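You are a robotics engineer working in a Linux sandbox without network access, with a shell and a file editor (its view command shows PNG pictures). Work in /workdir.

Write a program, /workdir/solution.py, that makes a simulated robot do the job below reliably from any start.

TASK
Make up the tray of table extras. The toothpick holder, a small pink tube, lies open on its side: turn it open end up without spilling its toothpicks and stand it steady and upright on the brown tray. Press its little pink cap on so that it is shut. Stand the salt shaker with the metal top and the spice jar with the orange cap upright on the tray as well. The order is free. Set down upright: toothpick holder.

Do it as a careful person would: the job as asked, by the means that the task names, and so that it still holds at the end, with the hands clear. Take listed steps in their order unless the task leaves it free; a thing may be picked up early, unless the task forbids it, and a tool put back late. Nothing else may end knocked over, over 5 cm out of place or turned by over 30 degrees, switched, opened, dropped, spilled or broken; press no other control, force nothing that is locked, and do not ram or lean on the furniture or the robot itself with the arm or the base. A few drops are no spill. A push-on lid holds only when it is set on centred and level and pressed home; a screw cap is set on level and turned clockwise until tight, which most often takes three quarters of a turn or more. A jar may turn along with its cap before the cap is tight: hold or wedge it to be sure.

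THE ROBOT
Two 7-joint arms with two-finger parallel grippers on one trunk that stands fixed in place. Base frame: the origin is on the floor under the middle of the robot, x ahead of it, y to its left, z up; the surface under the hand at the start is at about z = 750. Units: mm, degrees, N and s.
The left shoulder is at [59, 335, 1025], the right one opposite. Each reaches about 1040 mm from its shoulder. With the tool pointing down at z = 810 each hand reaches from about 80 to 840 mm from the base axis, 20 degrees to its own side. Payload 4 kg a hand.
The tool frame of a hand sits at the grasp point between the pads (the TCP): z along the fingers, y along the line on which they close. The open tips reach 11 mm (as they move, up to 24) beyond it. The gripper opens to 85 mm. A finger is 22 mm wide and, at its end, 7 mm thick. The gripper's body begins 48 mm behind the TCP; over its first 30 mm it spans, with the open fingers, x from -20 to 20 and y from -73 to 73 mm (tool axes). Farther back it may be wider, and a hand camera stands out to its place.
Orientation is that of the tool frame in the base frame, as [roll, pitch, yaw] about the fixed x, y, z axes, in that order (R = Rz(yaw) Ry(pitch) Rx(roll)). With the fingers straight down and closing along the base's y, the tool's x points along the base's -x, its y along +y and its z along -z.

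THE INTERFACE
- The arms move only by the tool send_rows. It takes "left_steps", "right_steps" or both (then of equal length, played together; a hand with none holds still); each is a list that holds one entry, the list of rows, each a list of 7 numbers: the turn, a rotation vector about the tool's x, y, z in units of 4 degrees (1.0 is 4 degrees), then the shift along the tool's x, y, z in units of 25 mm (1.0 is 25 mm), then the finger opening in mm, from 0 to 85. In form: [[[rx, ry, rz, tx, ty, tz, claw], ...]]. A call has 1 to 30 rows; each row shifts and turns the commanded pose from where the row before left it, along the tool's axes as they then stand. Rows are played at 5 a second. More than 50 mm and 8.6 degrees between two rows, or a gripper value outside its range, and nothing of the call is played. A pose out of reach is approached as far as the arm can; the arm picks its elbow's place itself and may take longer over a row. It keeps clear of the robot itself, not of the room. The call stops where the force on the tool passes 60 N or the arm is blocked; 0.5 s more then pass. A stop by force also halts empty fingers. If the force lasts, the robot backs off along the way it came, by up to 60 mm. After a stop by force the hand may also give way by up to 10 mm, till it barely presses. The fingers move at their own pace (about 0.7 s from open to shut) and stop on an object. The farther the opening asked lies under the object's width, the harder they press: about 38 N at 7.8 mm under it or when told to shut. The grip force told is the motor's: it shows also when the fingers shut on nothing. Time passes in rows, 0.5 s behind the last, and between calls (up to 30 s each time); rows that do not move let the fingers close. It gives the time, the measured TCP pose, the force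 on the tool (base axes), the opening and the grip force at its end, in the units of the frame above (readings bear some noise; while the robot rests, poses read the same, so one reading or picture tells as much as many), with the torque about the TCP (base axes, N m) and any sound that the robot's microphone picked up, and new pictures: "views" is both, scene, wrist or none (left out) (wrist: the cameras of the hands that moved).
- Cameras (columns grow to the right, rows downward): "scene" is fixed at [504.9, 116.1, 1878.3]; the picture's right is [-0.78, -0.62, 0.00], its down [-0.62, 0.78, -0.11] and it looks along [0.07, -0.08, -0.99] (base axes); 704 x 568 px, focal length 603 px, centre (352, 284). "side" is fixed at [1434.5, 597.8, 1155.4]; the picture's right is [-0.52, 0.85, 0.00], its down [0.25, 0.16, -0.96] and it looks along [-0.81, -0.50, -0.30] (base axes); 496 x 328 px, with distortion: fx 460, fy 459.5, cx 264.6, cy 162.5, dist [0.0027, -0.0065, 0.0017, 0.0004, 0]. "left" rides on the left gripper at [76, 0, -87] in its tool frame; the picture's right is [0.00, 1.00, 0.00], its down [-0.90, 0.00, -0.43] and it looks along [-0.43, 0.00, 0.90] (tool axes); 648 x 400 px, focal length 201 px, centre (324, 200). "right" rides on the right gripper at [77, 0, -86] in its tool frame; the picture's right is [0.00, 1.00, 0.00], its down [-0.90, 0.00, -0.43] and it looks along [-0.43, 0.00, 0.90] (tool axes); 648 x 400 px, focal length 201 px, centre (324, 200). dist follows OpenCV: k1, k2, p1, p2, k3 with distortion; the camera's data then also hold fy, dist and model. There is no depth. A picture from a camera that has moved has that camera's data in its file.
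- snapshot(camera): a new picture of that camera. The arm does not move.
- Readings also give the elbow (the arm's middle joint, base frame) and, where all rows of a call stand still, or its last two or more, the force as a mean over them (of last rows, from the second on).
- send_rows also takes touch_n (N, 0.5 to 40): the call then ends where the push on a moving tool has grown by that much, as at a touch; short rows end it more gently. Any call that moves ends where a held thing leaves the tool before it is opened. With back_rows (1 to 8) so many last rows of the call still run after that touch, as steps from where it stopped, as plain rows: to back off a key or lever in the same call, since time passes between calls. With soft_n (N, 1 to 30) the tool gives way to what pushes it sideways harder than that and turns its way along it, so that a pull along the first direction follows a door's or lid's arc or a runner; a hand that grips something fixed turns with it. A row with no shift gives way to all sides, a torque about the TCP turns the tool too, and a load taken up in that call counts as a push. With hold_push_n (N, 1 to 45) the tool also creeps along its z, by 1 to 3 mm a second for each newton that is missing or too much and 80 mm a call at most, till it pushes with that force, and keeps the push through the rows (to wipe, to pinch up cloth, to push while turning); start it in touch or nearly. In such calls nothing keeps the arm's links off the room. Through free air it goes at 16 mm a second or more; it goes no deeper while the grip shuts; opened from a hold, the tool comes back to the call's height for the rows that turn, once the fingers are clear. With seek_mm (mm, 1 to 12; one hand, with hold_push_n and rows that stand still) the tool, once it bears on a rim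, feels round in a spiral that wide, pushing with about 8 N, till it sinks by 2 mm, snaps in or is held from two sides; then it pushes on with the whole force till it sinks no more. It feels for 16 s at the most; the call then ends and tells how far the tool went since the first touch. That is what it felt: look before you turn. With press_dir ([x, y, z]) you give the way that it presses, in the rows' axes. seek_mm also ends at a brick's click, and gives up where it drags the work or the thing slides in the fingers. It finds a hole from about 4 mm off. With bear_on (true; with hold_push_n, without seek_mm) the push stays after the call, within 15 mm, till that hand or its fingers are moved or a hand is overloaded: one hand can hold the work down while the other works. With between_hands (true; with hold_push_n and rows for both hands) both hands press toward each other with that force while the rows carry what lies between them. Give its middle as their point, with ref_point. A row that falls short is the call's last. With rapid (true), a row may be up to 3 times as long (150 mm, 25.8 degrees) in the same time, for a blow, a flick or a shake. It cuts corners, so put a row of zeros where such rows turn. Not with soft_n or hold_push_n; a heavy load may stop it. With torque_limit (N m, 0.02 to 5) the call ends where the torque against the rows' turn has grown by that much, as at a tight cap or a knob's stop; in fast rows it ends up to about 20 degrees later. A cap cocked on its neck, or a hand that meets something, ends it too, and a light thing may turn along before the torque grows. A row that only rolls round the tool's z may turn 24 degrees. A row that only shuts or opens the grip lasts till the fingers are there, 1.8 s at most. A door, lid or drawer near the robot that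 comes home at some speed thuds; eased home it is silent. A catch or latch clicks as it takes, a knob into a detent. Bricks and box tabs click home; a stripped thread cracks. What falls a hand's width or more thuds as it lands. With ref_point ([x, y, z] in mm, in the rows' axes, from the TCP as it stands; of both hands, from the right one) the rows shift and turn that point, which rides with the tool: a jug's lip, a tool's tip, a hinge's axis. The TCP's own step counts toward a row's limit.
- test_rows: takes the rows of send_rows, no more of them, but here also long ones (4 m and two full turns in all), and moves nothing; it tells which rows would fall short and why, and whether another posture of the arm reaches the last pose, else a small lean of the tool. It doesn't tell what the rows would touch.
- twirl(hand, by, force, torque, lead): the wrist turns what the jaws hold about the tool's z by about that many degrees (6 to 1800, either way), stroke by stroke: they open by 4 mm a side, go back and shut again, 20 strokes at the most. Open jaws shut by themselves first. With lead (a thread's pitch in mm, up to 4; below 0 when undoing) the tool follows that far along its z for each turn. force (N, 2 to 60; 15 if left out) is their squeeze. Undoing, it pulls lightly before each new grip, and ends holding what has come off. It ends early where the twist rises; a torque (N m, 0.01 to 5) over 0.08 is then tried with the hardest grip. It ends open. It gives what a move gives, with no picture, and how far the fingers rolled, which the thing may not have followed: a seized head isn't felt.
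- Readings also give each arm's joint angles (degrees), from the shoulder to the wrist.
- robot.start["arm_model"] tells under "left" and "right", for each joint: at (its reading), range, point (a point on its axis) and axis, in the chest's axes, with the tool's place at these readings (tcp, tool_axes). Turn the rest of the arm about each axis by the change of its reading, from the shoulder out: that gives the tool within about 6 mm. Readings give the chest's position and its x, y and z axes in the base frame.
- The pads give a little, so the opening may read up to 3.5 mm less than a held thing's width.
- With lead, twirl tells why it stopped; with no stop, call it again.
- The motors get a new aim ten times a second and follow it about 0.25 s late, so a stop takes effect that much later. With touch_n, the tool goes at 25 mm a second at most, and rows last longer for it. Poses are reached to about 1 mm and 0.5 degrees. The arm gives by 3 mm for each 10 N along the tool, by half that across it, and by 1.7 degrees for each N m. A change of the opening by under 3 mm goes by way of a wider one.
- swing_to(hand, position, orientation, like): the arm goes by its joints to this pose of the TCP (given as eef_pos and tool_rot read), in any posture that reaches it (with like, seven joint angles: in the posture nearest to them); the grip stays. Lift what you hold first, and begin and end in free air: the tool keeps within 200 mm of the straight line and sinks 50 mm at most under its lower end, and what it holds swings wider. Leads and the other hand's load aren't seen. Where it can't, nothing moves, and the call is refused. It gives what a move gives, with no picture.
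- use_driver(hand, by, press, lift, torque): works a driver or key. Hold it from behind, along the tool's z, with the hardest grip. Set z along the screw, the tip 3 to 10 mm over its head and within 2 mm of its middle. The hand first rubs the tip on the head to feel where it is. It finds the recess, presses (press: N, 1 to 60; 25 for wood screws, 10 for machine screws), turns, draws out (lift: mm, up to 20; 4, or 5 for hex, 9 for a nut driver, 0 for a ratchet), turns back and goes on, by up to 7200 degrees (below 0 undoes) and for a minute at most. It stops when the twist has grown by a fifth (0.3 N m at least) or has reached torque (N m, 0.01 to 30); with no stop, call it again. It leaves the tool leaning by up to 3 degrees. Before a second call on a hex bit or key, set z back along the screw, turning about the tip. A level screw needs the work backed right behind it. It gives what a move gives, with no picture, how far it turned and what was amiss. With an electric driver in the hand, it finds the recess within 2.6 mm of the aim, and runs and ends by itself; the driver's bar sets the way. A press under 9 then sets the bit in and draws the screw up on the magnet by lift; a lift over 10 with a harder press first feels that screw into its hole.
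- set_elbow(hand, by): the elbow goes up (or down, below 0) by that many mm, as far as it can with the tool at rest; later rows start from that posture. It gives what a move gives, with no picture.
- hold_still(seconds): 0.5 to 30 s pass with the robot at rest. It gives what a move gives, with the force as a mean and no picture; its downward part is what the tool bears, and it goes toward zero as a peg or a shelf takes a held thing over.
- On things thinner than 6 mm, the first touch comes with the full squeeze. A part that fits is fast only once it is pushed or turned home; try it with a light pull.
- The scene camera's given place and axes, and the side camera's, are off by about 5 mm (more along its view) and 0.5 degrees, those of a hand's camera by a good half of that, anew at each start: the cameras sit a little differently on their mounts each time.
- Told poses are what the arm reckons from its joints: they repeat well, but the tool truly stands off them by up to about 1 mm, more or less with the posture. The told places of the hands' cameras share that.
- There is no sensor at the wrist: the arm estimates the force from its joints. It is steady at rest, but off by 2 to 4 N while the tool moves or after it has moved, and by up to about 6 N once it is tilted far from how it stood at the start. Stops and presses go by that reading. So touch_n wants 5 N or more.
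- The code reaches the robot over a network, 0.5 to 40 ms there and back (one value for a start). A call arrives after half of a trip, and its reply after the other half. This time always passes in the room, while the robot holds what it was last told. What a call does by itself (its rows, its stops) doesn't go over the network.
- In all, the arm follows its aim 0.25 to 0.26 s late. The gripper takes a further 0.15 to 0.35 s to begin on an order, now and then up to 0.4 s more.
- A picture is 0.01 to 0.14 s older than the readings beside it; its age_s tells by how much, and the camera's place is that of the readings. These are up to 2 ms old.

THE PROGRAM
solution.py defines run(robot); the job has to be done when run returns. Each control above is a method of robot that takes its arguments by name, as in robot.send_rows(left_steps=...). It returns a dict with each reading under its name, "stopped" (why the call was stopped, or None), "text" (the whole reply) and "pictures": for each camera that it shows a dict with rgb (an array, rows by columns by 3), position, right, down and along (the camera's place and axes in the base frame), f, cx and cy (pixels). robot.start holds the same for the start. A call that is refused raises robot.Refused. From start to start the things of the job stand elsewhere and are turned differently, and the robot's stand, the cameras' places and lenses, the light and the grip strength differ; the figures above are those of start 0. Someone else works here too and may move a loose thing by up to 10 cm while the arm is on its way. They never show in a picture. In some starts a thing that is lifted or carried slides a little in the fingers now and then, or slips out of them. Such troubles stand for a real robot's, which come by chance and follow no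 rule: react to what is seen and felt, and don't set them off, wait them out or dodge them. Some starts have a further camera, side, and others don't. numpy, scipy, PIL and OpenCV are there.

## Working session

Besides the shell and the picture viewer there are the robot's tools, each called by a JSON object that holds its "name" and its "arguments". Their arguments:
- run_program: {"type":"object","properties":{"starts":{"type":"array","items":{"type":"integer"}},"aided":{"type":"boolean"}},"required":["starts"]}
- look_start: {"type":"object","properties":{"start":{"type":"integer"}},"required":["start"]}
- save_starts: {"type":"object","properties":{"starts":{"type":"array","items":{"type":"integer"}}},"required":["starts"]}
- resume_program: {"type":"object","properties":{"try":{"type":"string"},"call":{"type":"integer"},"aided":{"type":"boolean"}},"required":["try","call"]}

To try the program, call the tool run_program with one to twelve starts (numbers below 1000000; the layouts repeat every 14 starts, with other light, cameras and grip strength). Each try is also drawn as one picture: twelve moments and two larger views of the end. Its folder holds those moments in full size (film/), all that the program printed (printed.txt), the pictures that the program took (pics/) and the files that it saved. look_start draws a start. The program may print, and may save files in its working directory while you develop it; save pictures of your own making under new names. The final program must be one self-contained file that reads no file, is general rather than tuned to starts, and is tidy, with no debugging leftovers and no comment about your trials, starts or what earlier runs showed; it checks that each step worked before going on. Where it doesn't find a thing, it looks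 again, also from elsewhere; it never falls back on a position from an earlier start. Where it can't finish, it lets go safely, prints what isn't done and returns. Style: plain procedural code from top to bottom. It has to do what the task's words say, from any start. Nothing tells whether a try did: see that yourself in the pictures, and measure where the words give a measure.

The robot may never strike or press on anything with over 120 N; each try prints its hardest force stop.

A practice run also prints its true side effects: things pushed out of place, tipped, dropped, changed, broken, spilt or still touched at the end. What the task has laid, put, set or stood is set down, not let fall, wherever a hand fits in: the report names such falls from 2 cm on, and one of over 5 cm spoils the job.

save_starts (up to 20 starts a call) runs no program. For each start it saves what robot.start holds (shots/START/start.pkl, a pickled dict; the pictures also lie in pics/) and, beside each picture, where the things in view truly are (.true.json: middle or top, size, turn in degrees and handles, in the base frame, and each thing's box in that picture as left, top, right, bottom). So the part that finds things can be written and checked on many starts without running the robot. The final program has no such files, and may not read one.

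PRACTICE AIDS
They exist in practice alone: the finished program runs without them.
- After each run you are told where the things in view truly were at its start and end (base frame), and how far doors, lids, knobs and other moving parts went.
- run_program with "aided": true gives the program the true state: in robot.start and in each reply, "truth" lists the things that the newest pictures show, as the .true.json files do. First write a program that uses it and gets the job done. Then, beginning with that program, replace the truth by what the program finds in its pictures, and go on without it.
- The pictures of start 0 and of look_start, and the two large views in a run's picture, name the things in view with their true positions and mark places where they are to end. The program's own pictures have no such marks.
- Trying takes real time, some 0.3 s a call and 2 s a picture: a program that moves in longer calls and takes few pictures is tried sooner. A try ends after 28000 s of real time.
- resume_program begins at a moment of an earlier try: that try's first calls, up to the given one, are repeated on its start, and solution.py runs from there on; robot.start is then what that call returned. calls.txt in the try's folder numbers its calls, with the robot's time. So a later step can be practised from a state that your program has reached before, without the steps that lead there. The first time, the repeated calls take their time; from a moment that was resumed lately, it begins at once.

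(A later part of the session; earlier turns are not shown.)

{"name": "run_program", "arguments": {"starts": [3001,3002,3003,3004,3005,3006,3007,3008,3009,3010,3011,3012]}}

```text
start 3001: the program ran to its end; ended at 455 s after 208 calls; force stops 0; side effects: none; picture: runs/055_start3001/film.png
truly, at the start (base frame, mm): toothpick holder middle [429.0, -211.0, 764.0], turned -45.0 degrees; canteen tray middle [570.0, 120.0, 761.0], turned -90.0 degrees; salt shaker middle [663.0, -133.0, 794.0], turned -175.0 degrees; spice jar middle [890.0, 190.0, 800.0], turned 168.0 degrees; holder cap middle [610.0, -190.0, 755.0], turned -90.0 degrees; curry plate middle [446.0, -367.0, 764.0], turned -50.0 degrees; jug lid middle [632.0, -452.0, 970.0], turned 28.0 degrees; water jug middle [610.0, -464.0, 859.0], turned 28.0 degrees; chicken scrap middle [780.0, -282.0, 765.0], turned -117.0 degrees; chicken bone middle [795.0, -289.0, 766.0], turned -142.0 degrees; chicken scrap middle [801.0, -309.0, 767.0], turned -70.0 degrees; flatbread piece middle [815.0, -292.0, 758.0]; chicken scrap middle [822.0, -295.0, 765.0], turned -105.0 degrees; bread plate middle [825.0, -305.0, 764.0], turned -80.0 degrees; yoghurt plate middle [446.0, -555.0, 764.0], turned -15.0 degrees; serving spoon middle [867.0, -307.0, 780.0], turned -125.0 degrees
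truly, at the end (base frame, mm): toothpick holder middle [593.0, 21.0, 785.0], turned -53.0 degrees; canteen tray middle [570.0, 120.0, 761.0], turned -90.0 degrees; salt shaker middle [631.0, 171.0, 798.0], turned -128.0 degrees; spice jar middle [554.0, 267.0, 804.0], turned -155.0 degrees; yoghurt plate middle [446.0, -555.0, 764.0], turned -15.0 degrees

start 3002: the program ran to its end; ended at 436 s after 196 calls; force stops 0; side effects: none; picture: runs/055_start3002/film.png
truly, at the start (base frame, mm): toothpick holder middle [379.0, -161.0, 764.0], turned -45.0 degrees; canteen tray middle [460.0, 189.0, 761.0], turned -177.0 degrees; salt shaker middle [797.0, 11.0, 794.0], turned -166.0 degrees; spice jar middle [850.0, 229.0, 800.0], turned 72.0 degrees; jug lid middle [582.0, -402.0, 970.0], turned 28.0 degrees; water jug middle [560.0, -414.0, 859.0], turned 28.0 degrees; holder cap middle [560.0, -140.0, 755.0], turned -90.0 degrees; curry plate middle [396.0, -317.0, 764.0], turned -50.0 degrees; tumbler middle [630.0, 495.0, 796.0], turned -90.0 degrees; chicken scrap middle [730.0, -232.0, 765.0], turned -117.0 degrees; chicken bone middle [745.0, -239.0, 766.0], turned -142.0 degrees; chicken scrap middle [751.0, -259.0, 767.0], turned -70.0 degrees; lid middle [850.0, 229.0, 844.0], turned 72.0 degrees; chicken scrap middle [772.0, -245.0, 765.0], turned -105.0 degrees; flatbread piece middle [765.0, -242.0, 758.0]; jug lid middle [651.0, -570.0, 997.0], turned 2.0 degrees
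truly, at the end (base frame, mm): toothpick holder middle [452.0, 118.0, 785.0], turned -113.0 degrees; canteen tray middle [460.0, 189.0, 761.0], turned -177.0 degrees; salt shaker middle [600.0, 293.0, 798.0], turned -161.0 degrees; spice jar middle [613.0, 146.0, 804.0], turned 66.0 degrees; yoghurt plate middle [396.0, -505.0, 764.0], turned -15.0 degrees; jug lid middle [582.0, -402.0, 970.0], turned 28.0 degrees

start 3003: the program ran to its end; ended at 464 s after 228 calls; force stops 0; side effects: none; picture: runs/055_start3003/film.png
truly, at the start (base frame, mm): toothpick holder middle [821.0, 111.0, 764.0], turned 135.0 degrees; canteen tray middle [704.0, -191.0, 761.0], turned 6.0 degrees; salt shaker middle [214.0, 102.0, 794.0], turned -143.0 degrees; spice jar middle [327.0, -37.0, 800.0], turned 64.0 degrees; jug lid middle [618.0, 352.0, 970.0], turned -152.0 degrees; chicken scrap middle [449.0, 209.0, 767.0], turned 110.0 degrees; chicken bone middle [455.0, 189.0, 766.0], turned 38.0 degrees; chicken scrap middle [470.0, 182.0, 765.0], turned 63.0 degrees; chicken scrap middle [428.0, 195.0, 765.0], turned 75.0 degrees; water jug middle [640.0, 364.0, 859.0], turned -152.0 degrees; bread plate middle [425.0, 205.0, 764.0], turned 100.0 degrees; flatbread piece middle [435.0, 192.0, 758.0]; serving spoon middle [383.0, 207.0, 780.0], turned 55.0 degrees; jug lid middle [549.0, 520.0, 997.0], turned -178.0 degrees; potato piece middle [373.0, 397.0, 777.0], turned 52.0 degrees; food tub middle [351.0, 395.0, 788.0], turned 128.0 degrees
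truly, at the end (base frame, mm): toothpick holder middle [607.0, -134.0, 785.0], turned -64.0 degrees; canteen tray middle [704.0, -191.0, 761.0], turned 6.0 degrees; salt shaker middle [805.0, -186.0, 798.0], turned 153.0 degrees; spice jar middle [766.0, -93.0, 804.0], turned 110.0 degrees; jug lid middle [549.0, 520.0, 997.0], turned -178.0 degrees; small bowl middle [288.0, -515.0, 781.0], turned 90.0 degrees; tub lid middle [275.0, 600.0, 754.0], turned 98.0 degrees; tumbler middle [265.0, -400.0, 796.0], turned 90.0 degrees; mug middle [435.0, -525.0, 797.0], turned -70.0 degrees; food tub middle [351.0, 395.0, 788.0], turned 128.0 degrees; underplate middle [348.0, 391.0, 764.0], turned 110.0 degrees

start 3004: the program ran to its end; ended at 513 s after 224 calls; force stops 0; side effects: none; picture: runs/055_start3004/film.png
truly, at the start (base frame, mm): toothpick holder middle [429.0, -161.0, 764.0], turned -45.0 degrees; canteen tray middle [548.0, 138.0, 761.0], turned -99.0 degrees; salt shaker middle [860.0, -83.0, 794.0], turned -143.0 degrees; spice jar middle [972.0, -82.0, 800.0], turned 146.0 degrees; jug lid middle [632.0, -402.0, 970.0], turned 28.0 degrees; curry plate middle [446.0, -317.0, 764.0], turned -50.0 degrees; water jug middle [610.0, -414.0, 859.0], turned 28.0 degrees; holder cap middle [610.0, -140.0, 755.0], turned -90.0 degrees; chicken scrap middle [780.0, -232.0, 765.0], turned -117.0 degrees; yoghurt plate middle [446.0, -505.0, 764.0], turned -15.0 degrees; chicken bone middle [795.0, -239.0, 766.0], turned -142.0 degrees; chicken scrap middle [801.0, -259.0, 767.0], turned -70.0 degrees; jug lid middle [701.0, -570.0, 997.0], turned 2.0 degrees; flatbread piece middle [815.0, -242.0, 758.0]; chicken scrap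 middle [822.0, -245.0, 765.0], turned -105.0 degrees; tumbler middle [680.0, 495.0, 796.0], turned -90.0 degrees
truly, at the end (base frame, mm): toothpick holder middle [578.0, 13.0, 785.0], turned -133.0 degrees; canteen tray middle [551.0, 149.0, 761.0], turned -101.0 degrees; salt shaker middle [554.0, 302.0, 798.0], turned -153.0 degrees; spice jar middle [656.0, 249.0, 804.0], turned -143.0 degrees; yoghurt plate middle [446.0, -505.0, 764.0], turned -15.0 degrees

start 3005: the program ran to its end; ended at 418 s after 199 calls; force stops 0; side effects: none; picture: runs/055_start3005/film.png
truly, at the start (base frame, mm): toothpick holder middle [379.0, -111.0, 764.0], turned -45.0 degrees; canteen tray middle [440.0, 182.0, 761.0], turned 101.0 degrees; salt shaker middle [680.0, 131.0, 794.0], turned -16.0 degrees; spice jar middle [957.0, 62.0, 800.0], turned 29.0 degrees; jug lid middle [582.0, -352.0, 970.0], turned 28.0 degrees; water jug middle [560.0, -364.0, 859.0], turned 28.0 degrees; curry plate middle [396.0, -267.0, 764.0], turned -50.0 degrees; holder cap middle [560.0, -90.0, 755.0], turned -90.0 degrees; chicken scrap middle [730.0, -182.0, 765.0], turned -117.0 degrees; chicken bone middle [745.0, -189.0, 766.0], turned -142.0 degrees; chicken scrap middle [751.0, -209.0, 767.0], turned -70.0 degrees; flatbread piece middle [765.0, -192.0, 758.0]; chicken scrap middle [772.0, -195.0, 765.0], turned -105.0 degrees; bread plate middle [775.0, -205.0, 764.0], turned -80.0 degrees; jug lid middle [651.0, -520.0, 997.0], turned 2.0 degrees; yoghurt plate middle [396.0, -455.0, 764.0], turned -15.0 degrees
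truly, at the end (base frame, mm): toothpick holder middle [517.0, 50.0, 785.0], turned -123.0 degrees; canteen tray middle [440.0, 182.0, 761.0], turned 101.0 degrees; salt shaker middle [453.0, 159.0, 798.0], turned 22.0 degrees; spice jar middle [460.0, 336.0, 804.0], turned 2.0 degrees; yoghurt plate middle [396.0, -455.0, 764.0], turned -15.0 degrees; paper scrap middle [425.0, -697.0, 751.0], its own corners [[428.0, -663.0, 750.0], [392.0, -705.0, 750.0], [423.0, -731.0, 750.0], [458.0, -689.0, 750.0]], 100% lying open

start 3006: the program ran to its end; ended at 588 s after 262 calls; force stops 0; side effects: none; picture: runs/055_start3006/film.png
truly, at the start (base frame, mm): toothpick holder middle [479.0, -161.0, 764.0], turned -45.0 degrees; canteen tray middle [543.0, 204.0, 761.0], turned -85.0 degrees; salt shaker middle [969.0, -44.0, 794.0], turned -71.0 degrees; spice jar middle [987.0, 81.0, 800.0], turned -62.0 degrees; curry plate middle [496.0, -317.0, 764.0], turned -50.0 degrees; jug lid middle [682.0, -402.0, 970.0], turned 28.0 degrees; water jug middle [660.0, -414.0, 859.0], turned 28.0 degrees; holder cap middle [660.0, -140.0, 755.0], turned -90.0 degrees; tumbler middle [730.0, 495.0, 796.0], turned -90.0 degrees; yoghurt plate middle [496.0, -505.0, 764.0], turned -15.0 degrees
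truly, at the end (base frame, mm): toothpick holder middle [468.0, 124.0, 785.0], turned -127.0 degrees; canteen tray middle [543.0, 204.0, 761.0], turned -85.0 degrees; salt shaker middle [583.0, 50.0, 798.0], turned 49.0 degrees; spice jar middle [629.0, 332.0, 804.0], turned -22.0 degrees

start 3007: the program ran to its end; ended at 421 s after 197 calls; force stops 0; side effects: none; picture: runs/055_start3007/film.png
truly, at the start (base frame, mm): toothpick holder middle [429.0, -211.0, 764.0], turned -45.0 degrees; canteen tray middle [626.0, 93.0, 761.0], turned 8.0 degrees; salt shaker middle [722.0, -139.0, 794.0], turned 142.0 degrees; spice jar middle [904.0, 240.0, 800.0], turned -92.0 degrees; jug lid middle [632.0, -452.0, 970.0], turned 28.0 degrees; curry plate middle [446.0, -367.0, 764.0], turned -50.0 degrees; water jug middle [610.0, -464.0, 859.0], turned 28.0 degrees; holder cap middle [610.0, -190.0, 755.0], turned -90.0 degrees; yoghurt plate middle [446.0, -555.0, 764.0], turned -15.0 degrees; jug lid middle [701.0, -620.0, 997.0], turned 2.0 degrees; chicken scrap middle [780.0, -282.0, 765.0], turned -117.0 degrees; chicken bone middle [795.0, -289.0, 766.0], turned -142.0 degrees; chicken scrap middle [801.0, -309.0, 767.0], turned -70.0 degrees
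truly, at the end (base frame, mm): toothpick holder middle [554.0, 15.0, 785.0], turned -104.0 degrees; canteen tray middle [626.0, 93.0, 761.0], turned 8.0 degrees; salt shaker middle [760.0, 148.0, 798.0], turned 148.0 degrees; spice jar middle [729.0, 33.0, 804.0], turned -136.0 degrees; yoghurt plate middle [446.0, -555.0, 764.0], turned -15.0 degrees

start 3008: the program ran to its end; ended at 455 s after 218 calls; force stops 0; side effects: none; picture: runs/055_start3008/film.png
truly, at the start (base frame, mm): toothpick holder middle [821.0, 111.0, 764.0], turned 135.0 degrees; canteen tray middle [691.0, -162.0, 761.0], turned 90.0 degrees; salt shaker middle [581.0, 171.0, 794.0], turned 131.0 degrees; spice jar middle [226.0, -142.0, 800.0], turned -65.0 degrees; serving spoon middle [383.0, 207.0, 780.0], turned 56.0 degrees; jug lid middle [617.0, 353.0, 970.0], turned -152.0 degrees; chicken scrap middle [428.0, 195.0, 765.0], turned 75.0 degrees; chicken scrap middle [449.0, 209.0, 767.0], turned 110.0 degrees; chicken bone middle [455.0, 189.0, 766.0], turned 38.0 degrees; bread plate middle [425.0, 205.0, 764.0], turned 100.0 degrees; chicken scrap middle [470.0, 182.0, 765.0], turned 63.0 degrees; flatbread piece middle [435.0, 192.0, 758.0]; lid middle [226.0, -142.0, 844.0], turned -65.0 degrees; water jug middle [640.0, 364.0, 859.0], turned -152.0 degrees; chicken piece middle [342.0, 378.0, 777.0], turned 130.0 degrees; food tub middle [351.0, 395.0, 788.0], turned 129.0 degrees
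truly, at the end (base frame, mm): toothpick holder middle [644.0, -95.0, 785.0], turned -57.0 degrees; canteen tray middle [691.0, -162.0, 761.0], turned 90.0 degrees; salt shaker middle [768.0, -297.0, 798.0], turned 179.0 degrees; spice jar middle [638.0, -310.0, 804.0], turned 24.0 degrees; jug lid middle [549.0, 520.0, 997.0], turned -178.0 degrees; small bowl middle [288.0, -515.0, 781.0], turned 90.0 degrees; tub lid middle [275.0, 600.0, 754.0], turned 98.0 degrees; tumbler middle [265.0, -400.0, 796.0], turned 90.0 degrees; mug middle [435.0, -525.0, 797.0], turned -70.0 degrees; chicken piece middle [343.0, 416.0, 776.0], turned 152.0 degrees; food tub middle [351.0, 395.0, 788.0], turned 129.0 degrees; chicken piece middle [342.0, 378.0, 777.0], turned 130.0 degrees; potato piece middle [373.0, 397.0, 777.0], turned 52.0 degrees; underplate middle [348.0, 391.0, 764.0], turned 110.0 degrees

start 3009: the program ran to its end; ended at 450 s after 207 calls; force stops 0; side effects: none; picture: runs/055_start3009/film.png
truly, at the start (base frame, mm): toothpick holder middle [379.0, -211.0, 764.0], turned -45.0 degrees; canteen tray middle [431.0, 139.0, 761.0], turned -95.0 degrees; salt shaker middle [845.0, 10.0, 794.0], turned 156.0 degrees; spice jar middle [892.0, 207.0, 800.0], turned -77.0 degrees; jug lid middle [582.0, -452.0, 970.0], turned 28.0 degrees; holder cap middle [560.0, -190.0, 755.0], turned -90.0 degrees; water jug middle [560.0, -464.0, 859.0], turned 28.0 degrees; curry plate middle [396.0, -367.0, 764.0], turned -50.0 degrees; tumbler middle [630.0, 445.0, 796.0], turned -90.0 degrees; chicken scrap middle [730.0, -282.0, 765.0], turned -117.0 degrees; chicken bone middle [745.0, -289.0, 766.0], turned -142.0 degrees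; chicken scrap middle [751.0, -309.0, 767.0], turned -70.0 degrees; flatbread piece middle [765.0, -292.0, 758.0]; chicken scrap middle [772.0, -295.0, 765.0], turned -105.0 degrees; bread plate middle [775.0, -305.0, 764.0], turned -80.0 degrees; mug middle [765.0, 425.0, 797.0], turned 110.0 degrees
truly, at the end (base frame, mm): toothpick holder middle [482.0, 8.0, 785.0], turned 116.0 degrees; canteen tray middle [431.0, 139.0, 761.0], turned -95.0 degrees; salt shaker middle [461.0, 275.0, 798.0], turned -150.0 degrees; spice jar middle [529.0, 163.0, 804.0], turned -60.0 degrees; jug lid middle [582.0, -452.0, 970.0], turned 28.0 degrees; yoghurt plate middle [396.0, -555.0, 764.0], turned -15.0 degrees

start 3010: the program ran to its end; ended at 531 s after 259 calls; force stops 0; side effects: none; picture: runs/055_start3010/film.png
truly, at the start (base frame, mm): toothpick holder middle [479.0, -161.0, 764.0], turned -45.0 degrees; canteen tray middle [606.0, 224.0, 761.0], turned 90.0 degrees; salt shaker middle [888.0, -100.0, 794.0], turned -84.0 degrees; spice jar middle [1013.0, 260.0, 800.0], turned 6.0 degrees; holder cap middle [660.0, -140.0, 755.0], turned -90.0 degrees; jug lid middle [682.0, -402.0, 970.0], turned 28.0 degrees; curry plate middle [496.0, -317.0, 764.0], turned -50.0 degrees; water jug middle [660.0, -414.0, 859.0], turned 28.0 degrees; chicken scrap middle [830.0, -232.0, 765.0], turned -117.0 degrees; tumbler middle [730.0, 495.0, 796.0], turned -90.0 degrees; chicken bone middle [845.0, -239.0, 766.0], turned -142.0 degrees; chicken scrap middle [851.0, -259.0, 767.0], turned -70.0 degrees; yoghurt plate middle [496.0, -505.0, 764.0], turned -15.0 degrees; flatbread piece middle [865.0, -242.0, 758.0]; chicken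 scrap middle [872.0, -245.0, 765.0], turned -105.0 degrees; bread plate middle [875.0, -255.0, 764.0], turned -80.0 degrees
truly, at the end (base frame, mm): toothpick holder middle [533.0, 114.0, 785.0], turned -120.0 degrees; canteen tray middle [606.0, 224.0, 761.0], turned 90.0 degrees; salt shaker middle [676.0, 330.0, 798.0], turned -61.0 degrees; spice jar middle [692.0, 88.0, 804.0], turned 5.0 degrees

start 3011: the program ran to its end; ended at 420 s after 188 calls; force stops 0; side effects: none; picture: runs/055_start3011/film.png
truly, at the start (base frame, mm): toothpick holder middle [429.0, -161.0, 764.0], turned -45.0 degrees; canteen tray middle [539.0, 73.0, 761.0], turned 5.0 degrees; salt shaker middle [930.0, 147.0, 794.0], turned 25.0 degrees; spice jar middle [941.0, -89.0, 800.0], turned -154.0 degrees; jug lid middle [632.0, -402.0, 970.0], turned 28.0 degrees; holder cap middle [610.0, -140.0, 755.0], turned -90.0 degrees; curry plate middle [446.0, -317.0, 764.0], turned -50.0 degrees; water jug middle [610.0, -414.0, 859.0], turned 28.0 degrees; chicken scrap middle [780.0, -232.0, 765.0], turned -117.0 degrees; chicken bone middle [795.0, -239.0, 766.0], turned -142.0 degrees; chicken scrap middle [801.0, -259.0, 767.0], turned -70.0 degrees; yoghurt plate middle [446.0, -505.0, 764.0], turned -15.0 degrees; flatbread piece middle [815.0, -242.0, 758.0]; chicken scrap middle [822.0, -245.0, 765.0], turned -105.0 degrees; bread plate middle [825.0, -255.0, 764.0], turned -80.0 degrees; jug lid middle [701.0, -570.0, 997.0], turned 2.0 degrees
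truly, at the end (base frame, mm): toothpick holder middle [571.0, -11.0, 785.0], turned -54.0 degrees; canteen tray middle [539.0, 73.0, 761.0], turned 5.0 degrees; salt shaker middle [688.0, 165.0, 798.0], turned 22.0 degrees; spice jar middle [685.0, 61.0, 804.0], turned -98.0 degrees; yoghurt plate middle [446.0, -505.0, 764.0], turned -15.0 degrees

start 3012: the program ran to its end; ended at 434 s after 199 calls; force stops 0; side effects: none; picture: runs/055_start3012/film.png
truly, at the start (base frame, mm): toothpick holder middle [429.0, -161.0, 764.0], turned -45.0 degrees; canteen tray middle [505.0, 202.0, 761.0], turned 82.0 degrees; salt shaker middle [781.0, 38.0, 794.0], turned 65.0 degrees; spice jar middle [940.0, 239.0, 800.0], turned -173.0 degrees; jug lid middle [632.0, -402.0, 970.0], turned 28.0 degrees; holder cap middle [610.0, -140.0, 755.0], turned -90.0 degrees; water jug middle [610.0, -414.0, 859.0], turned 28.0 degrees; curry plate middle [446.0, -317.0, 764.0], turned -50.0 degrees; tumbler middle [680.0, 495.0, 796.0], turned -90.0 degrees; chicken scrap middle [780.0, -232.0, 765.0], turned -117.0 degrees; chicken bone middle [795.0, -239.0, 766.0], turned -142.0 degrees; chicken scrap middle [801.0, -259.0, 767.0], turned -70.0 degrees; flatbread piece middle [815.0, -242.0, 758.0]; chicken scrap middle [822.0, -245.0, 765.0], turned -105.0 degrees; bread plate middle [825.0, -255.0, 764.0], turned -80.0 degrees; mug middle [815.0, 475.0, 797.0], turned 110.0 degrees
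truly, at the end (base frame, mm): toothpick holder middle [442.0, 104.0, 785.0], turned -125.0 degrees; canteen tray middle [505.0, 202.0, 761.0], turned 82.0 degrees; salt shaker middle [463.0, 350.0, 798.0], turned 113.0 degrees; spice jar middle [608.0, 278.0, 804.0], turned -120.0 degrees; yoghurt plate middle [446.0, -505.0, 764.0], turned -15.0 degrees
```

```bash
cd /workdir; ls -d runs/055_*; for d in runs/055_*; do echo $d $(ls $d/pics | grep -c 'scene.*png') $(ls $d/pics | grep -c png) $(wc -l < $d/calls.txt); done; ls runs/055_*3001*; cat mont.py; cmp solution.py sol_final3.py && echo same
```

```text
runs/055_start3001
runs/055_start3002
runs/055_start3003
runs/055_start3004
runs/055_start3005
runs/055_start3006
runs/055_start3007
runs/055_start3008
runs/055_start3009
runs/055_start3010
runs/055_start3011
runs/055_start3012
runs/055_start3001 9 41 208
runs/055_start3002 8 37 196
runs/055_start3003 9 46 228
runs/055_start3004 9 43 224
runs/055_start3005 8 37 199
runs/055_start3006 11 48 262
runs/055_start3007 8 40 197
runs/055_start3008 9 41 218
runs/055_start3009 8 37 207
runs/055_start3010 9 50 259
runs/055_start3011 8 37 188
runs/055_start3012 8 37 199
calls.txt
film
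film.png
pics
printed.txt
solution.py
import sys
from PIL import Image, ImageDraw
# mont.py out ncols scale [crop=l,t,r,b] files...
out,n,sc=sys.argv[1],int(sys.argv[2]),float(sys.argv[3]);fs=sys.argv[4:];crop=None
if fs[0].startswith('crop='): crop=eval(fs[0][5:]);fs=fs[1:]
ims=[]
for f in fs:
    i=Image.open(f).convert('RGB')
    if crop:i=i.crop(crop)
    i=i.resize((int(i.width*sc),int(i.height*sc)),Image.BICUBIC);ImageDraw.Draw(i).text((2,2),f[-32:],fill=(255,255,0));ims.append(i)
W=max(i.width for i in ims);H=max(i.height for i in ims)
o=Image.new('RGB',(W*n,H*((len(ims)+n-1)//n)))
for j,i in enumerate(ims): o.paste(i,((j%n)*W,(j//n)*H))
o.save(out)
same
```

```bash
cd /workdir; ls runs/055_start3001/pics | grep png | tr '\n' ' '; echo; ls runs/055_start3001/film; for d in runs/055_*; do echo == $d; cat $d/printed.txt; done; tail -30 runs/055_start3001/calls.txt | cut -c1-150
```

```text
000_left.png 000_right.png 000_scene.png 000_side.png 013_scene.png 020_left.png 022_left.png 048_scene.png 055_left.png 057_left.png 061_left.png 072_scene.png 079_left.png 081_left.png 084_left.png 089_left.png 091_left.png 093_left.png 095_left.png 105_left.png 110_scene.png 116_right.png 126_left.png 132_left.png 134_left.png 152_left.png 157_scene.png 163_right.png 165_right.png 181_right.png 185_scene.png 191_right.png 193_right.png 196_right.png 205_right.png 207_right.png 217_scene.png 222_right.png 228_right.png 237_left.png 241_scene.png 
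00_0s.png
01_26s.png
02_59s.png
03_76s.png
04_110s.png
05_131s.png
06_170s.png
07_217s.png
08_280s.png
09_322s.png
10_393s.png
11_455s.png
== runs/055_start3001
== runs/055_start3002
== runs/055_start3003
== runs/055_start3004
== runs/055_start3005
== runs/055_start3006
== runs/055_start3007
== runs/055_start3008
== runs/055_start3009
== runs/055_start3010
== runs/055_start3011
== runs/055_start3012
179 377.0 s send_rows
180 381.9 s send_rows
181 383.2 s send_rows
182 384.5 s send_rows
183 387.0 s send_rows
184 390.0 s swing_to
185 393.0 s swing_to
186 393.0 s snapshot
187 398.8 s swing_to
188 401.8 s swing_to
189 403.0 s send_rows
190 409.5 s send_rows
191 409.5 s snapshot
192 412.8 s send_rows
193 414.7 s swing_to
194 415.4 s send_rows
195 421.9 s send_rows
196 421.9 s snapshot
197 426.0 s send_rows
198 428.9 s swing_to
199 431.9 s swing_to
200 435.1 s swing_to
201 437.6 s swing_to
202 438.8 s send_rows
203 446.6 s send_rows
204 446.6 s snapshot
205 449.0 s send_rows
206 451.9 s swing_to
207 454.6 s swing_to
208 454.6 s snapshot
```

View /workdir/runs/055_start3001/film.png

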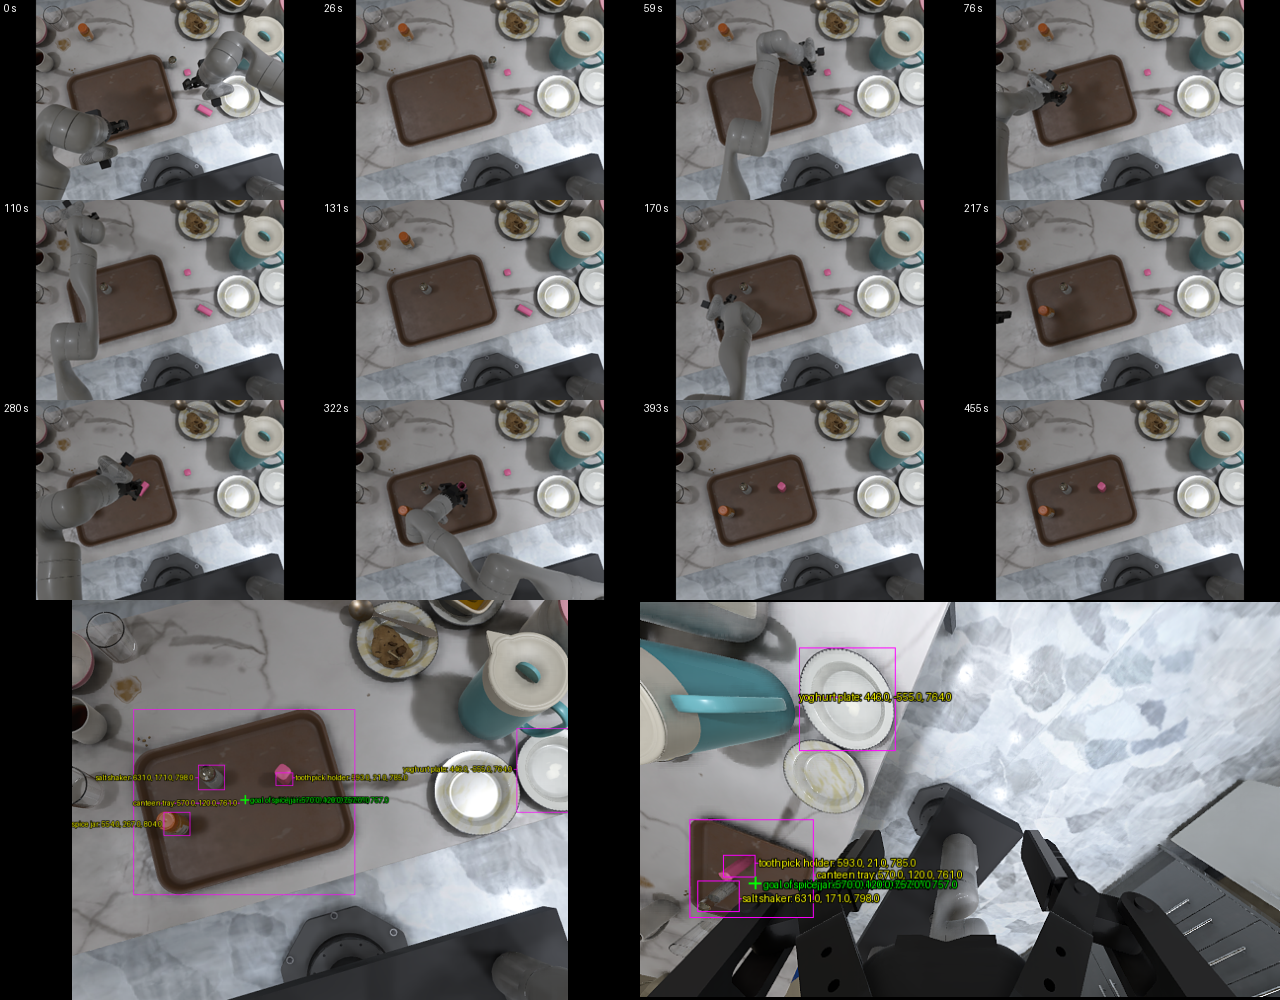

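```bash
cd /workdir; for d in runs/055_*; do echo $d $(ls $d/pics | grep png | tail -7 | tr '\n' ' '); done; grep -n "def run" -A75 solution.py | tail -90
```

```text
runs/055_start3001 205_right.png 207_right.png 217_scene.png 222_right.png 228_right.png 237_left.png 241_scene.png
runs/055_start3002 191_left.png 193_left.png 204_scene.png 208_left.png 217_right.png 226_left.png 231_scene.png
runs/055_start3003 230_right.png 232_right.png 242_scene.png 246_right.png 252_right.png 261_left.png 265_scene.png
runs/055_start3004 229_right.png 231_right.png 241_scene.png 246_right.png 252_right.png 257_right.png 262_scene.png
runs/055_start3005 199_left.png 201_left.png 211_scene.png 216_right.png 224_left.png 230_left.png 234_scene.png
runs/055_start3006 264_right.png 266_right.png 276_scene.png 281_right.png 290_left.png 296_left.png 301_scene.png
runs/055_start3007 190_right.png 192_right.png 203_scene.png 208_left.png 217_right.png 226_left.png 231_scene.png
runs/055_start3008 216_right.png 218_right.png 228_scene.png 232_right.png 239_right.png 248_left.png 252_scene.png
runs/055_start3009 201_right.png 204_right.png 215_scene.png 220_right.png 229_left.png 238_right.png 243_scene.png
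runs/055_start3010 259_left.png 262_left.png 271_scene.png 275_left.png 284_right.png 293_left.png 297_scene.png
runs/055_start3011 187_right.png 189_right.png 200_scene.png 205_right.png 211_right.png 217_right.png 221_scene.png
runs/055_start3012 195_right.png 197_right.png 207_scene.png 212_right.png 221_left.png 230_right.png 235_scene.png
1325:def run(robot):
1326-    """Survey the table, take one step with the first unfinished thing, and so on; end with a close inspection."""
1327-    get_ready(robot)
1328-    for hand in HANDS:
1329-        rise(hand)
1330-    goes = dict.fromkeys(NAMES, 0)
1331-    inspected = False
1332-    while survey():
1333-        things = job["things"]
1334-        order = sorted((SALT, SPICE), key=lambda name: things[name]["at"][0] if name in things else np.inf)
1335-        order += [HOLDER, CAP] if is_done(HOLDER) else [HOLDER]
1336-        waiting = [name for name in order if not is_done(name) and goes[name] < MOST_GOES]
1337-        if waiting:
1338-            goes[waiting[0]] += 1
1339-            if not advance(waiting[0]):
1340-                goes[waiting[0]] += 2
1341-                forget(waiting[0])
1342-        elif inspected:
1343-            break
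1344-        else:
1345-            inspect()
1346-        inspected = not waiting
1347-    for name in NAMES:
1348-        if "tray" not in job or not is_done(name):
1349-            print(f"Not done: the {name} is not {'pressed on' if name == CAP else 'upright on the tray'}.")
```

```bash
cd /workdir; cat > fin_mont.py <<'E'
import glob, json, numpy as np, cv2
from PIL import Image, ImageDraw
tiles=[]
for d in sorted(glob.glob('runs/055_*')):
    fs=sorted(f for f in glob.glob(d+'/pics/*.png'))
    last=[f for f in fs[-4:-1]]
    best=None
    for f in last:
        im=np.array(Image.open(f).convert('RGB'))
        hsv=cv2.cvtColor(im,cv2.COLOR_RGB2HSV)
        m=((hsv[...,0]>155)&(hsv[...,0]<176)&(hsv[...,1]>70)&(hsv[...,2]>60)).astype(np.uint8)
        n,l,st,c=cv2.connectedComponentsWithStats(m)
        if n<2: continue
        # nearest to centre among large
        for k in range(1,n):
            if st[k,4]<150: continue
            s=st[k,4]/(1+np.hypot(c[k][0]-324,c[k][1]-200)/40)
            if best is None or s>best[0]: best=(s,f,c[k])
    _,f,c=best
    im=Image.open(f).convert('RGB').crop((int(c[0]-55),int(c[1]-55),int(c[0]+55),int(c[1]+55))).resize((330,330),Image.BICUBIC)
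    ImageDraw.Draw(im).text((2,2),f[9:],fill=(255,255,0))
    tiles.append(im)
o=Image.new('RGB',(330*4,330*3))
for j,t in enumerate(tiles): o.paste(t,((j%4)*330,(j//4)*330))
o.save('v/m.png')
E
rm -f v/m.png; python fin_mont.py
```

```text
(no output)
```

View /workdir/v/m.png

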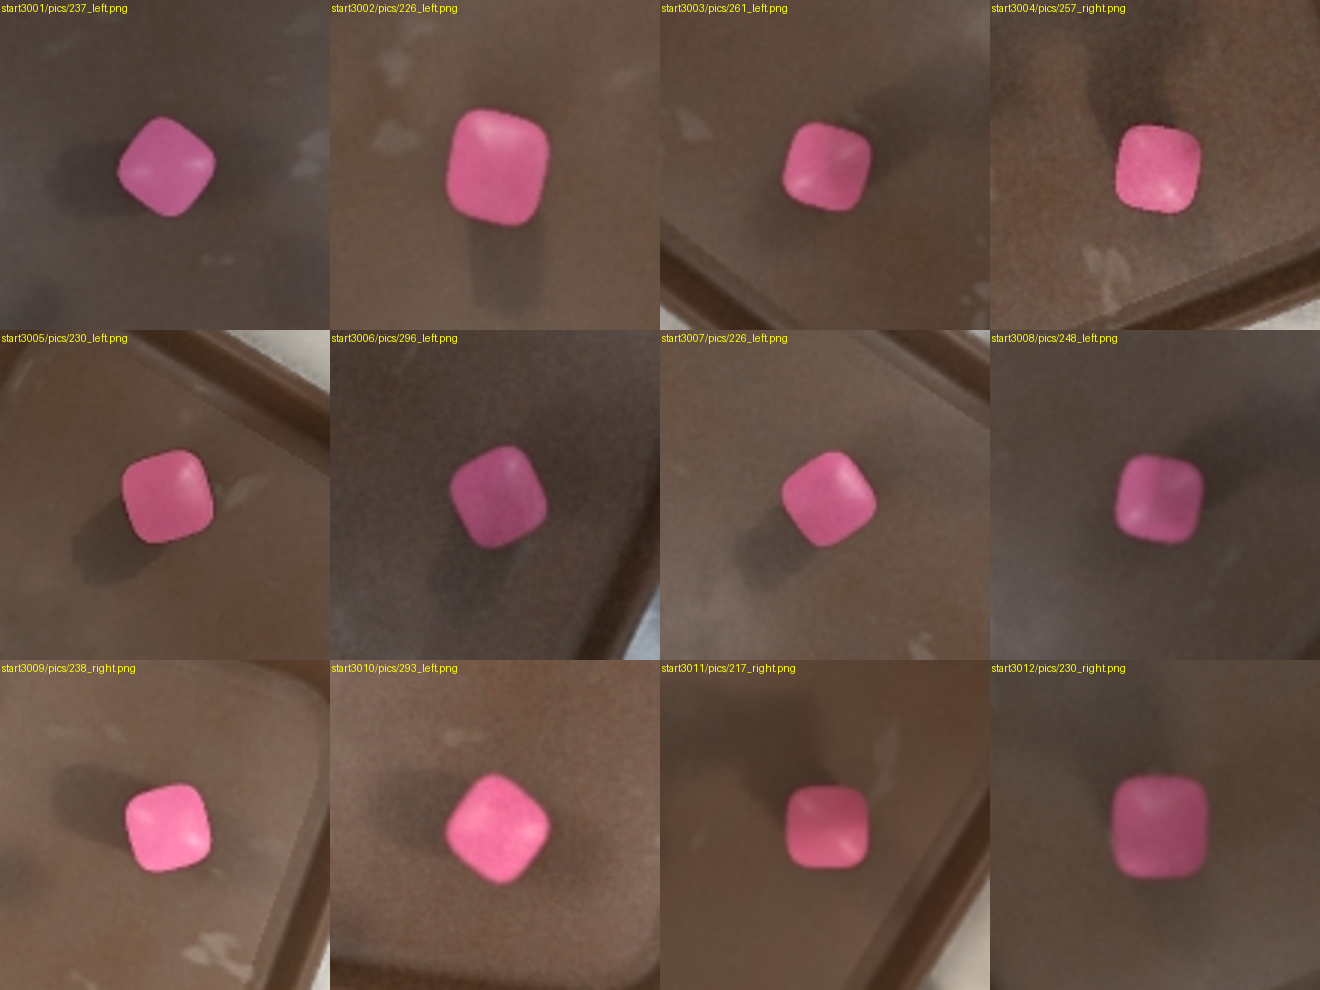

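```bash
cd /workdir; cat > fin_mont2.py <<'E'
import glob, json, numpy as np, cv2
from PIL import Image, ImageDraw
tiles=[]
for d in sorted(glob.glob('runs/055_*')):
    fs=sorted(f for f in glob.glob(d+'/pics/*.png'))
    for f in fs[-4:-2]:
        im=np.array(Image.open(f).convert('RGB'))
        hsv=cv2.cvtColor(im,cv2.COLOR_RGB2HSV)
        m=((hsv[...,0]>155)&(hsv[...,0]<177)&(hsv[...,1]>70)&(hsv[...,2]>50)).astype(np.uint8)
        n,l,st,c=cv2.connectedComponentsWithStats(m)
        best=None
        for k in range(1,n):
            if st[k,4]<150: continue
            s=st[k,4]/(1+np.hypot(c[k][0]-324,c[k][1]-200)/100)
            if best is None or s>best[0]: best=(s,c[k])
        c=best[1] if best else (324,200)
        t=Image.open(f).convert('RGB').crop((int(c[0]-40),int(c[1]-40),int(c[0]+40),int(c[1]+40))).resize((240,240),Image.BICUBIC)
        ImageDraw.Draw(t).text((2,2),f[14:],fill=(255,255,0))
        tiles.append(t)
o=Image.new('RGB',(240*6,240*4))
for j,t in enumerate(tiles): o.paste(t,((j%6)*240,(j//6)*240))
o.save('v/m2.png')
E
rm -f v/m2.png v/m3.png; python fin_mont2.py; python mont.py v/m3.png 4 0.5 runs/055_start3006/pics/*scene.png
```

```text
(no output)
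```

View /workdir/v/m2.png

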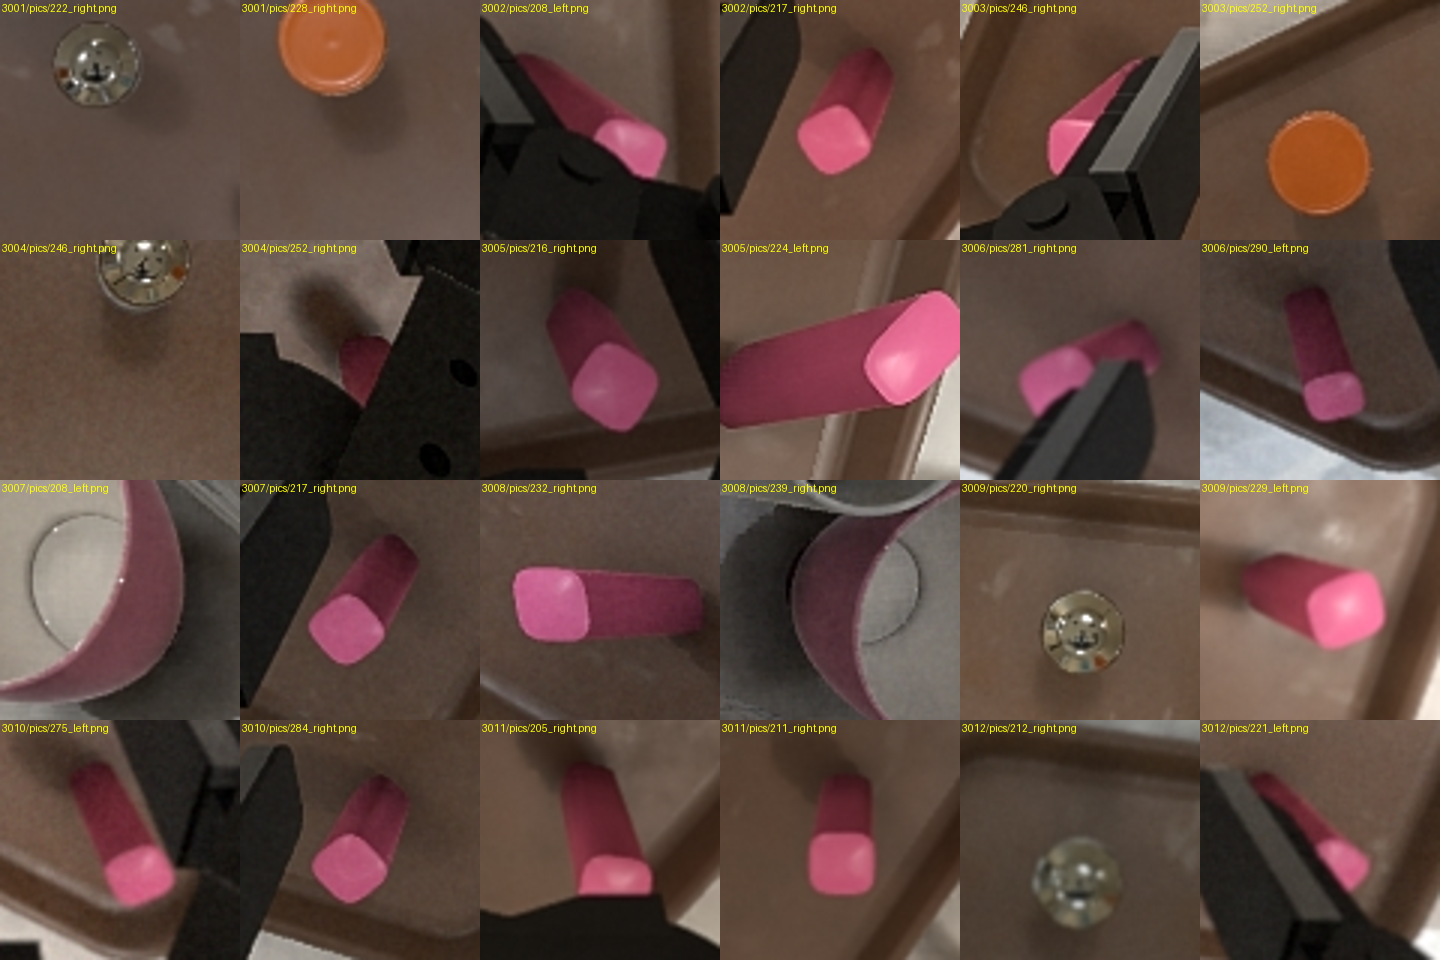

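View /workdir/v/m3.png

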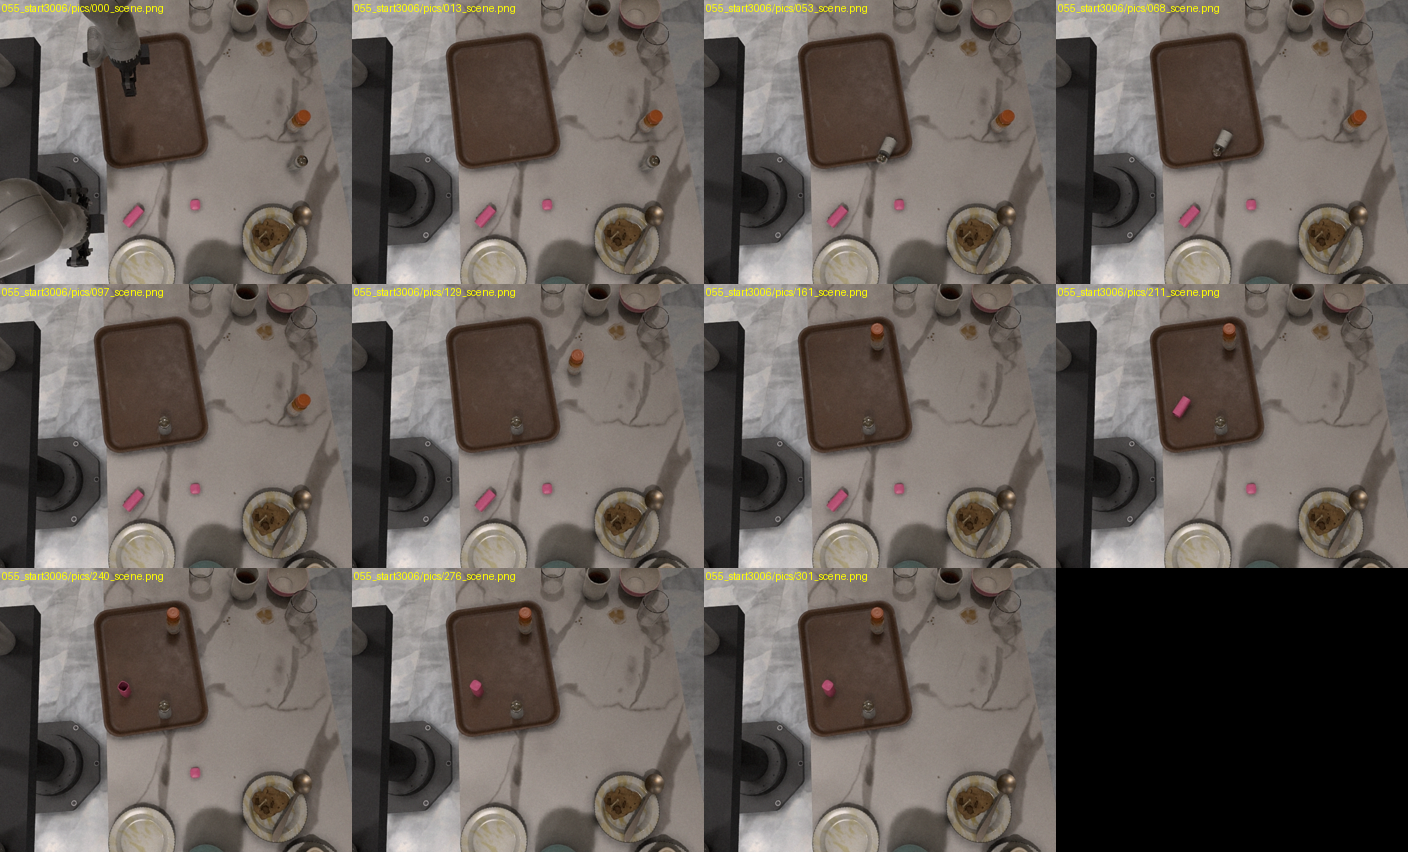

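```bash
cd /workdir; rm -f v/m4.png v/m5.png; python mont.py v/m4.png 6 0.36 $(for s in 3001 3003 3004; do ls runs/055_start$s/pics/*scene.png | sed -n 2,7p; done) $(for s in 3008 3010; do ls runs/055_start$s/pics/*scene.png | sed -n 2,7p; done); python mont.py v/m5.png 6 0.36 $(for s in 3002 3005 3007 3009 3011 3012; do ls runs/055_start$s/pics/*scene.png | sed -n 2,7p; done); grep -n "^def " solution.py | sed -n 55,120p
```

```text
578:def hand_balls(opening):
588:def thing_balls(name):
594:def stretches(paths):
602:def crowding(paths, name):
637:def strain(hand, paths):
665:def rated(paths, costs, name=None):
684:def begin_best(paths, costs, name=None):
705:def look_from(point, direction, distance):
717:def pictures_from_above():
725:def is_same(thing, other, within):
730:def doubts(name, thing):
735:def forget(name):
741:def likeliest(name, found):
750:def is_done(name):
757:def note_tray(picture):
772:def calibrate_hand_camera(hand):
791:def calibrate_scene_camera():
802:def survey():
823:def search(name):
834:def sight(name, picture):
848:def find_open_end():
871:def tray_spots(count, margin):
877:def shoulder_distances(point):
881:def holder_spot():
888:def middle_height(name, lying):
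892:def grip_poses(name, lying, at, yaw, lean):
903:def paths_between(pick, lifted, over, put, detour=0.0):
911:def random_grips(name, count):
924:def carrying_paths(name, spots, yaw, lean, turns):
938:def turning_paths(name, spots, headings):
951:def holds(hand):
955:def come_down(name, hand, path):
973:def pick_up(name, hand, path):
985:def is_free(point):
991:def orange_width(hand):
1000:def carry_along(name, hand, poses):
1020:def lower(hand, pose):
1033:def let_go(name, hand):
1041:def relocate(name, paths, costs, spots, headings, lying):
1070:def carry(name, spots, turns, costs):
1078:def spot_costs(name, spots):
1088:def carry_to_tray(name):
1094:def bring_nearer(name):
1102:def roll_clear(name):
1118:def lay_on_tray(name):
1130:def turn_up(name):
1140:def outline_of(name, thing, picture):
1147:def cap_in_hand(hand, picture, grip_height):
1158:def aim_cap(hand, beside, grip_height, gripped):
1177:def snapped():
1181:def press_with_fingertips(hand):
1195:def press_cap(hand, path):
1220:def put_cap_on():
1246:def seat_loose_cap():
1283:def upside_down():
1288:def advance(name):
1305:def inspect():
1314:def get_ready(robot):
1325:def run(robot):
```

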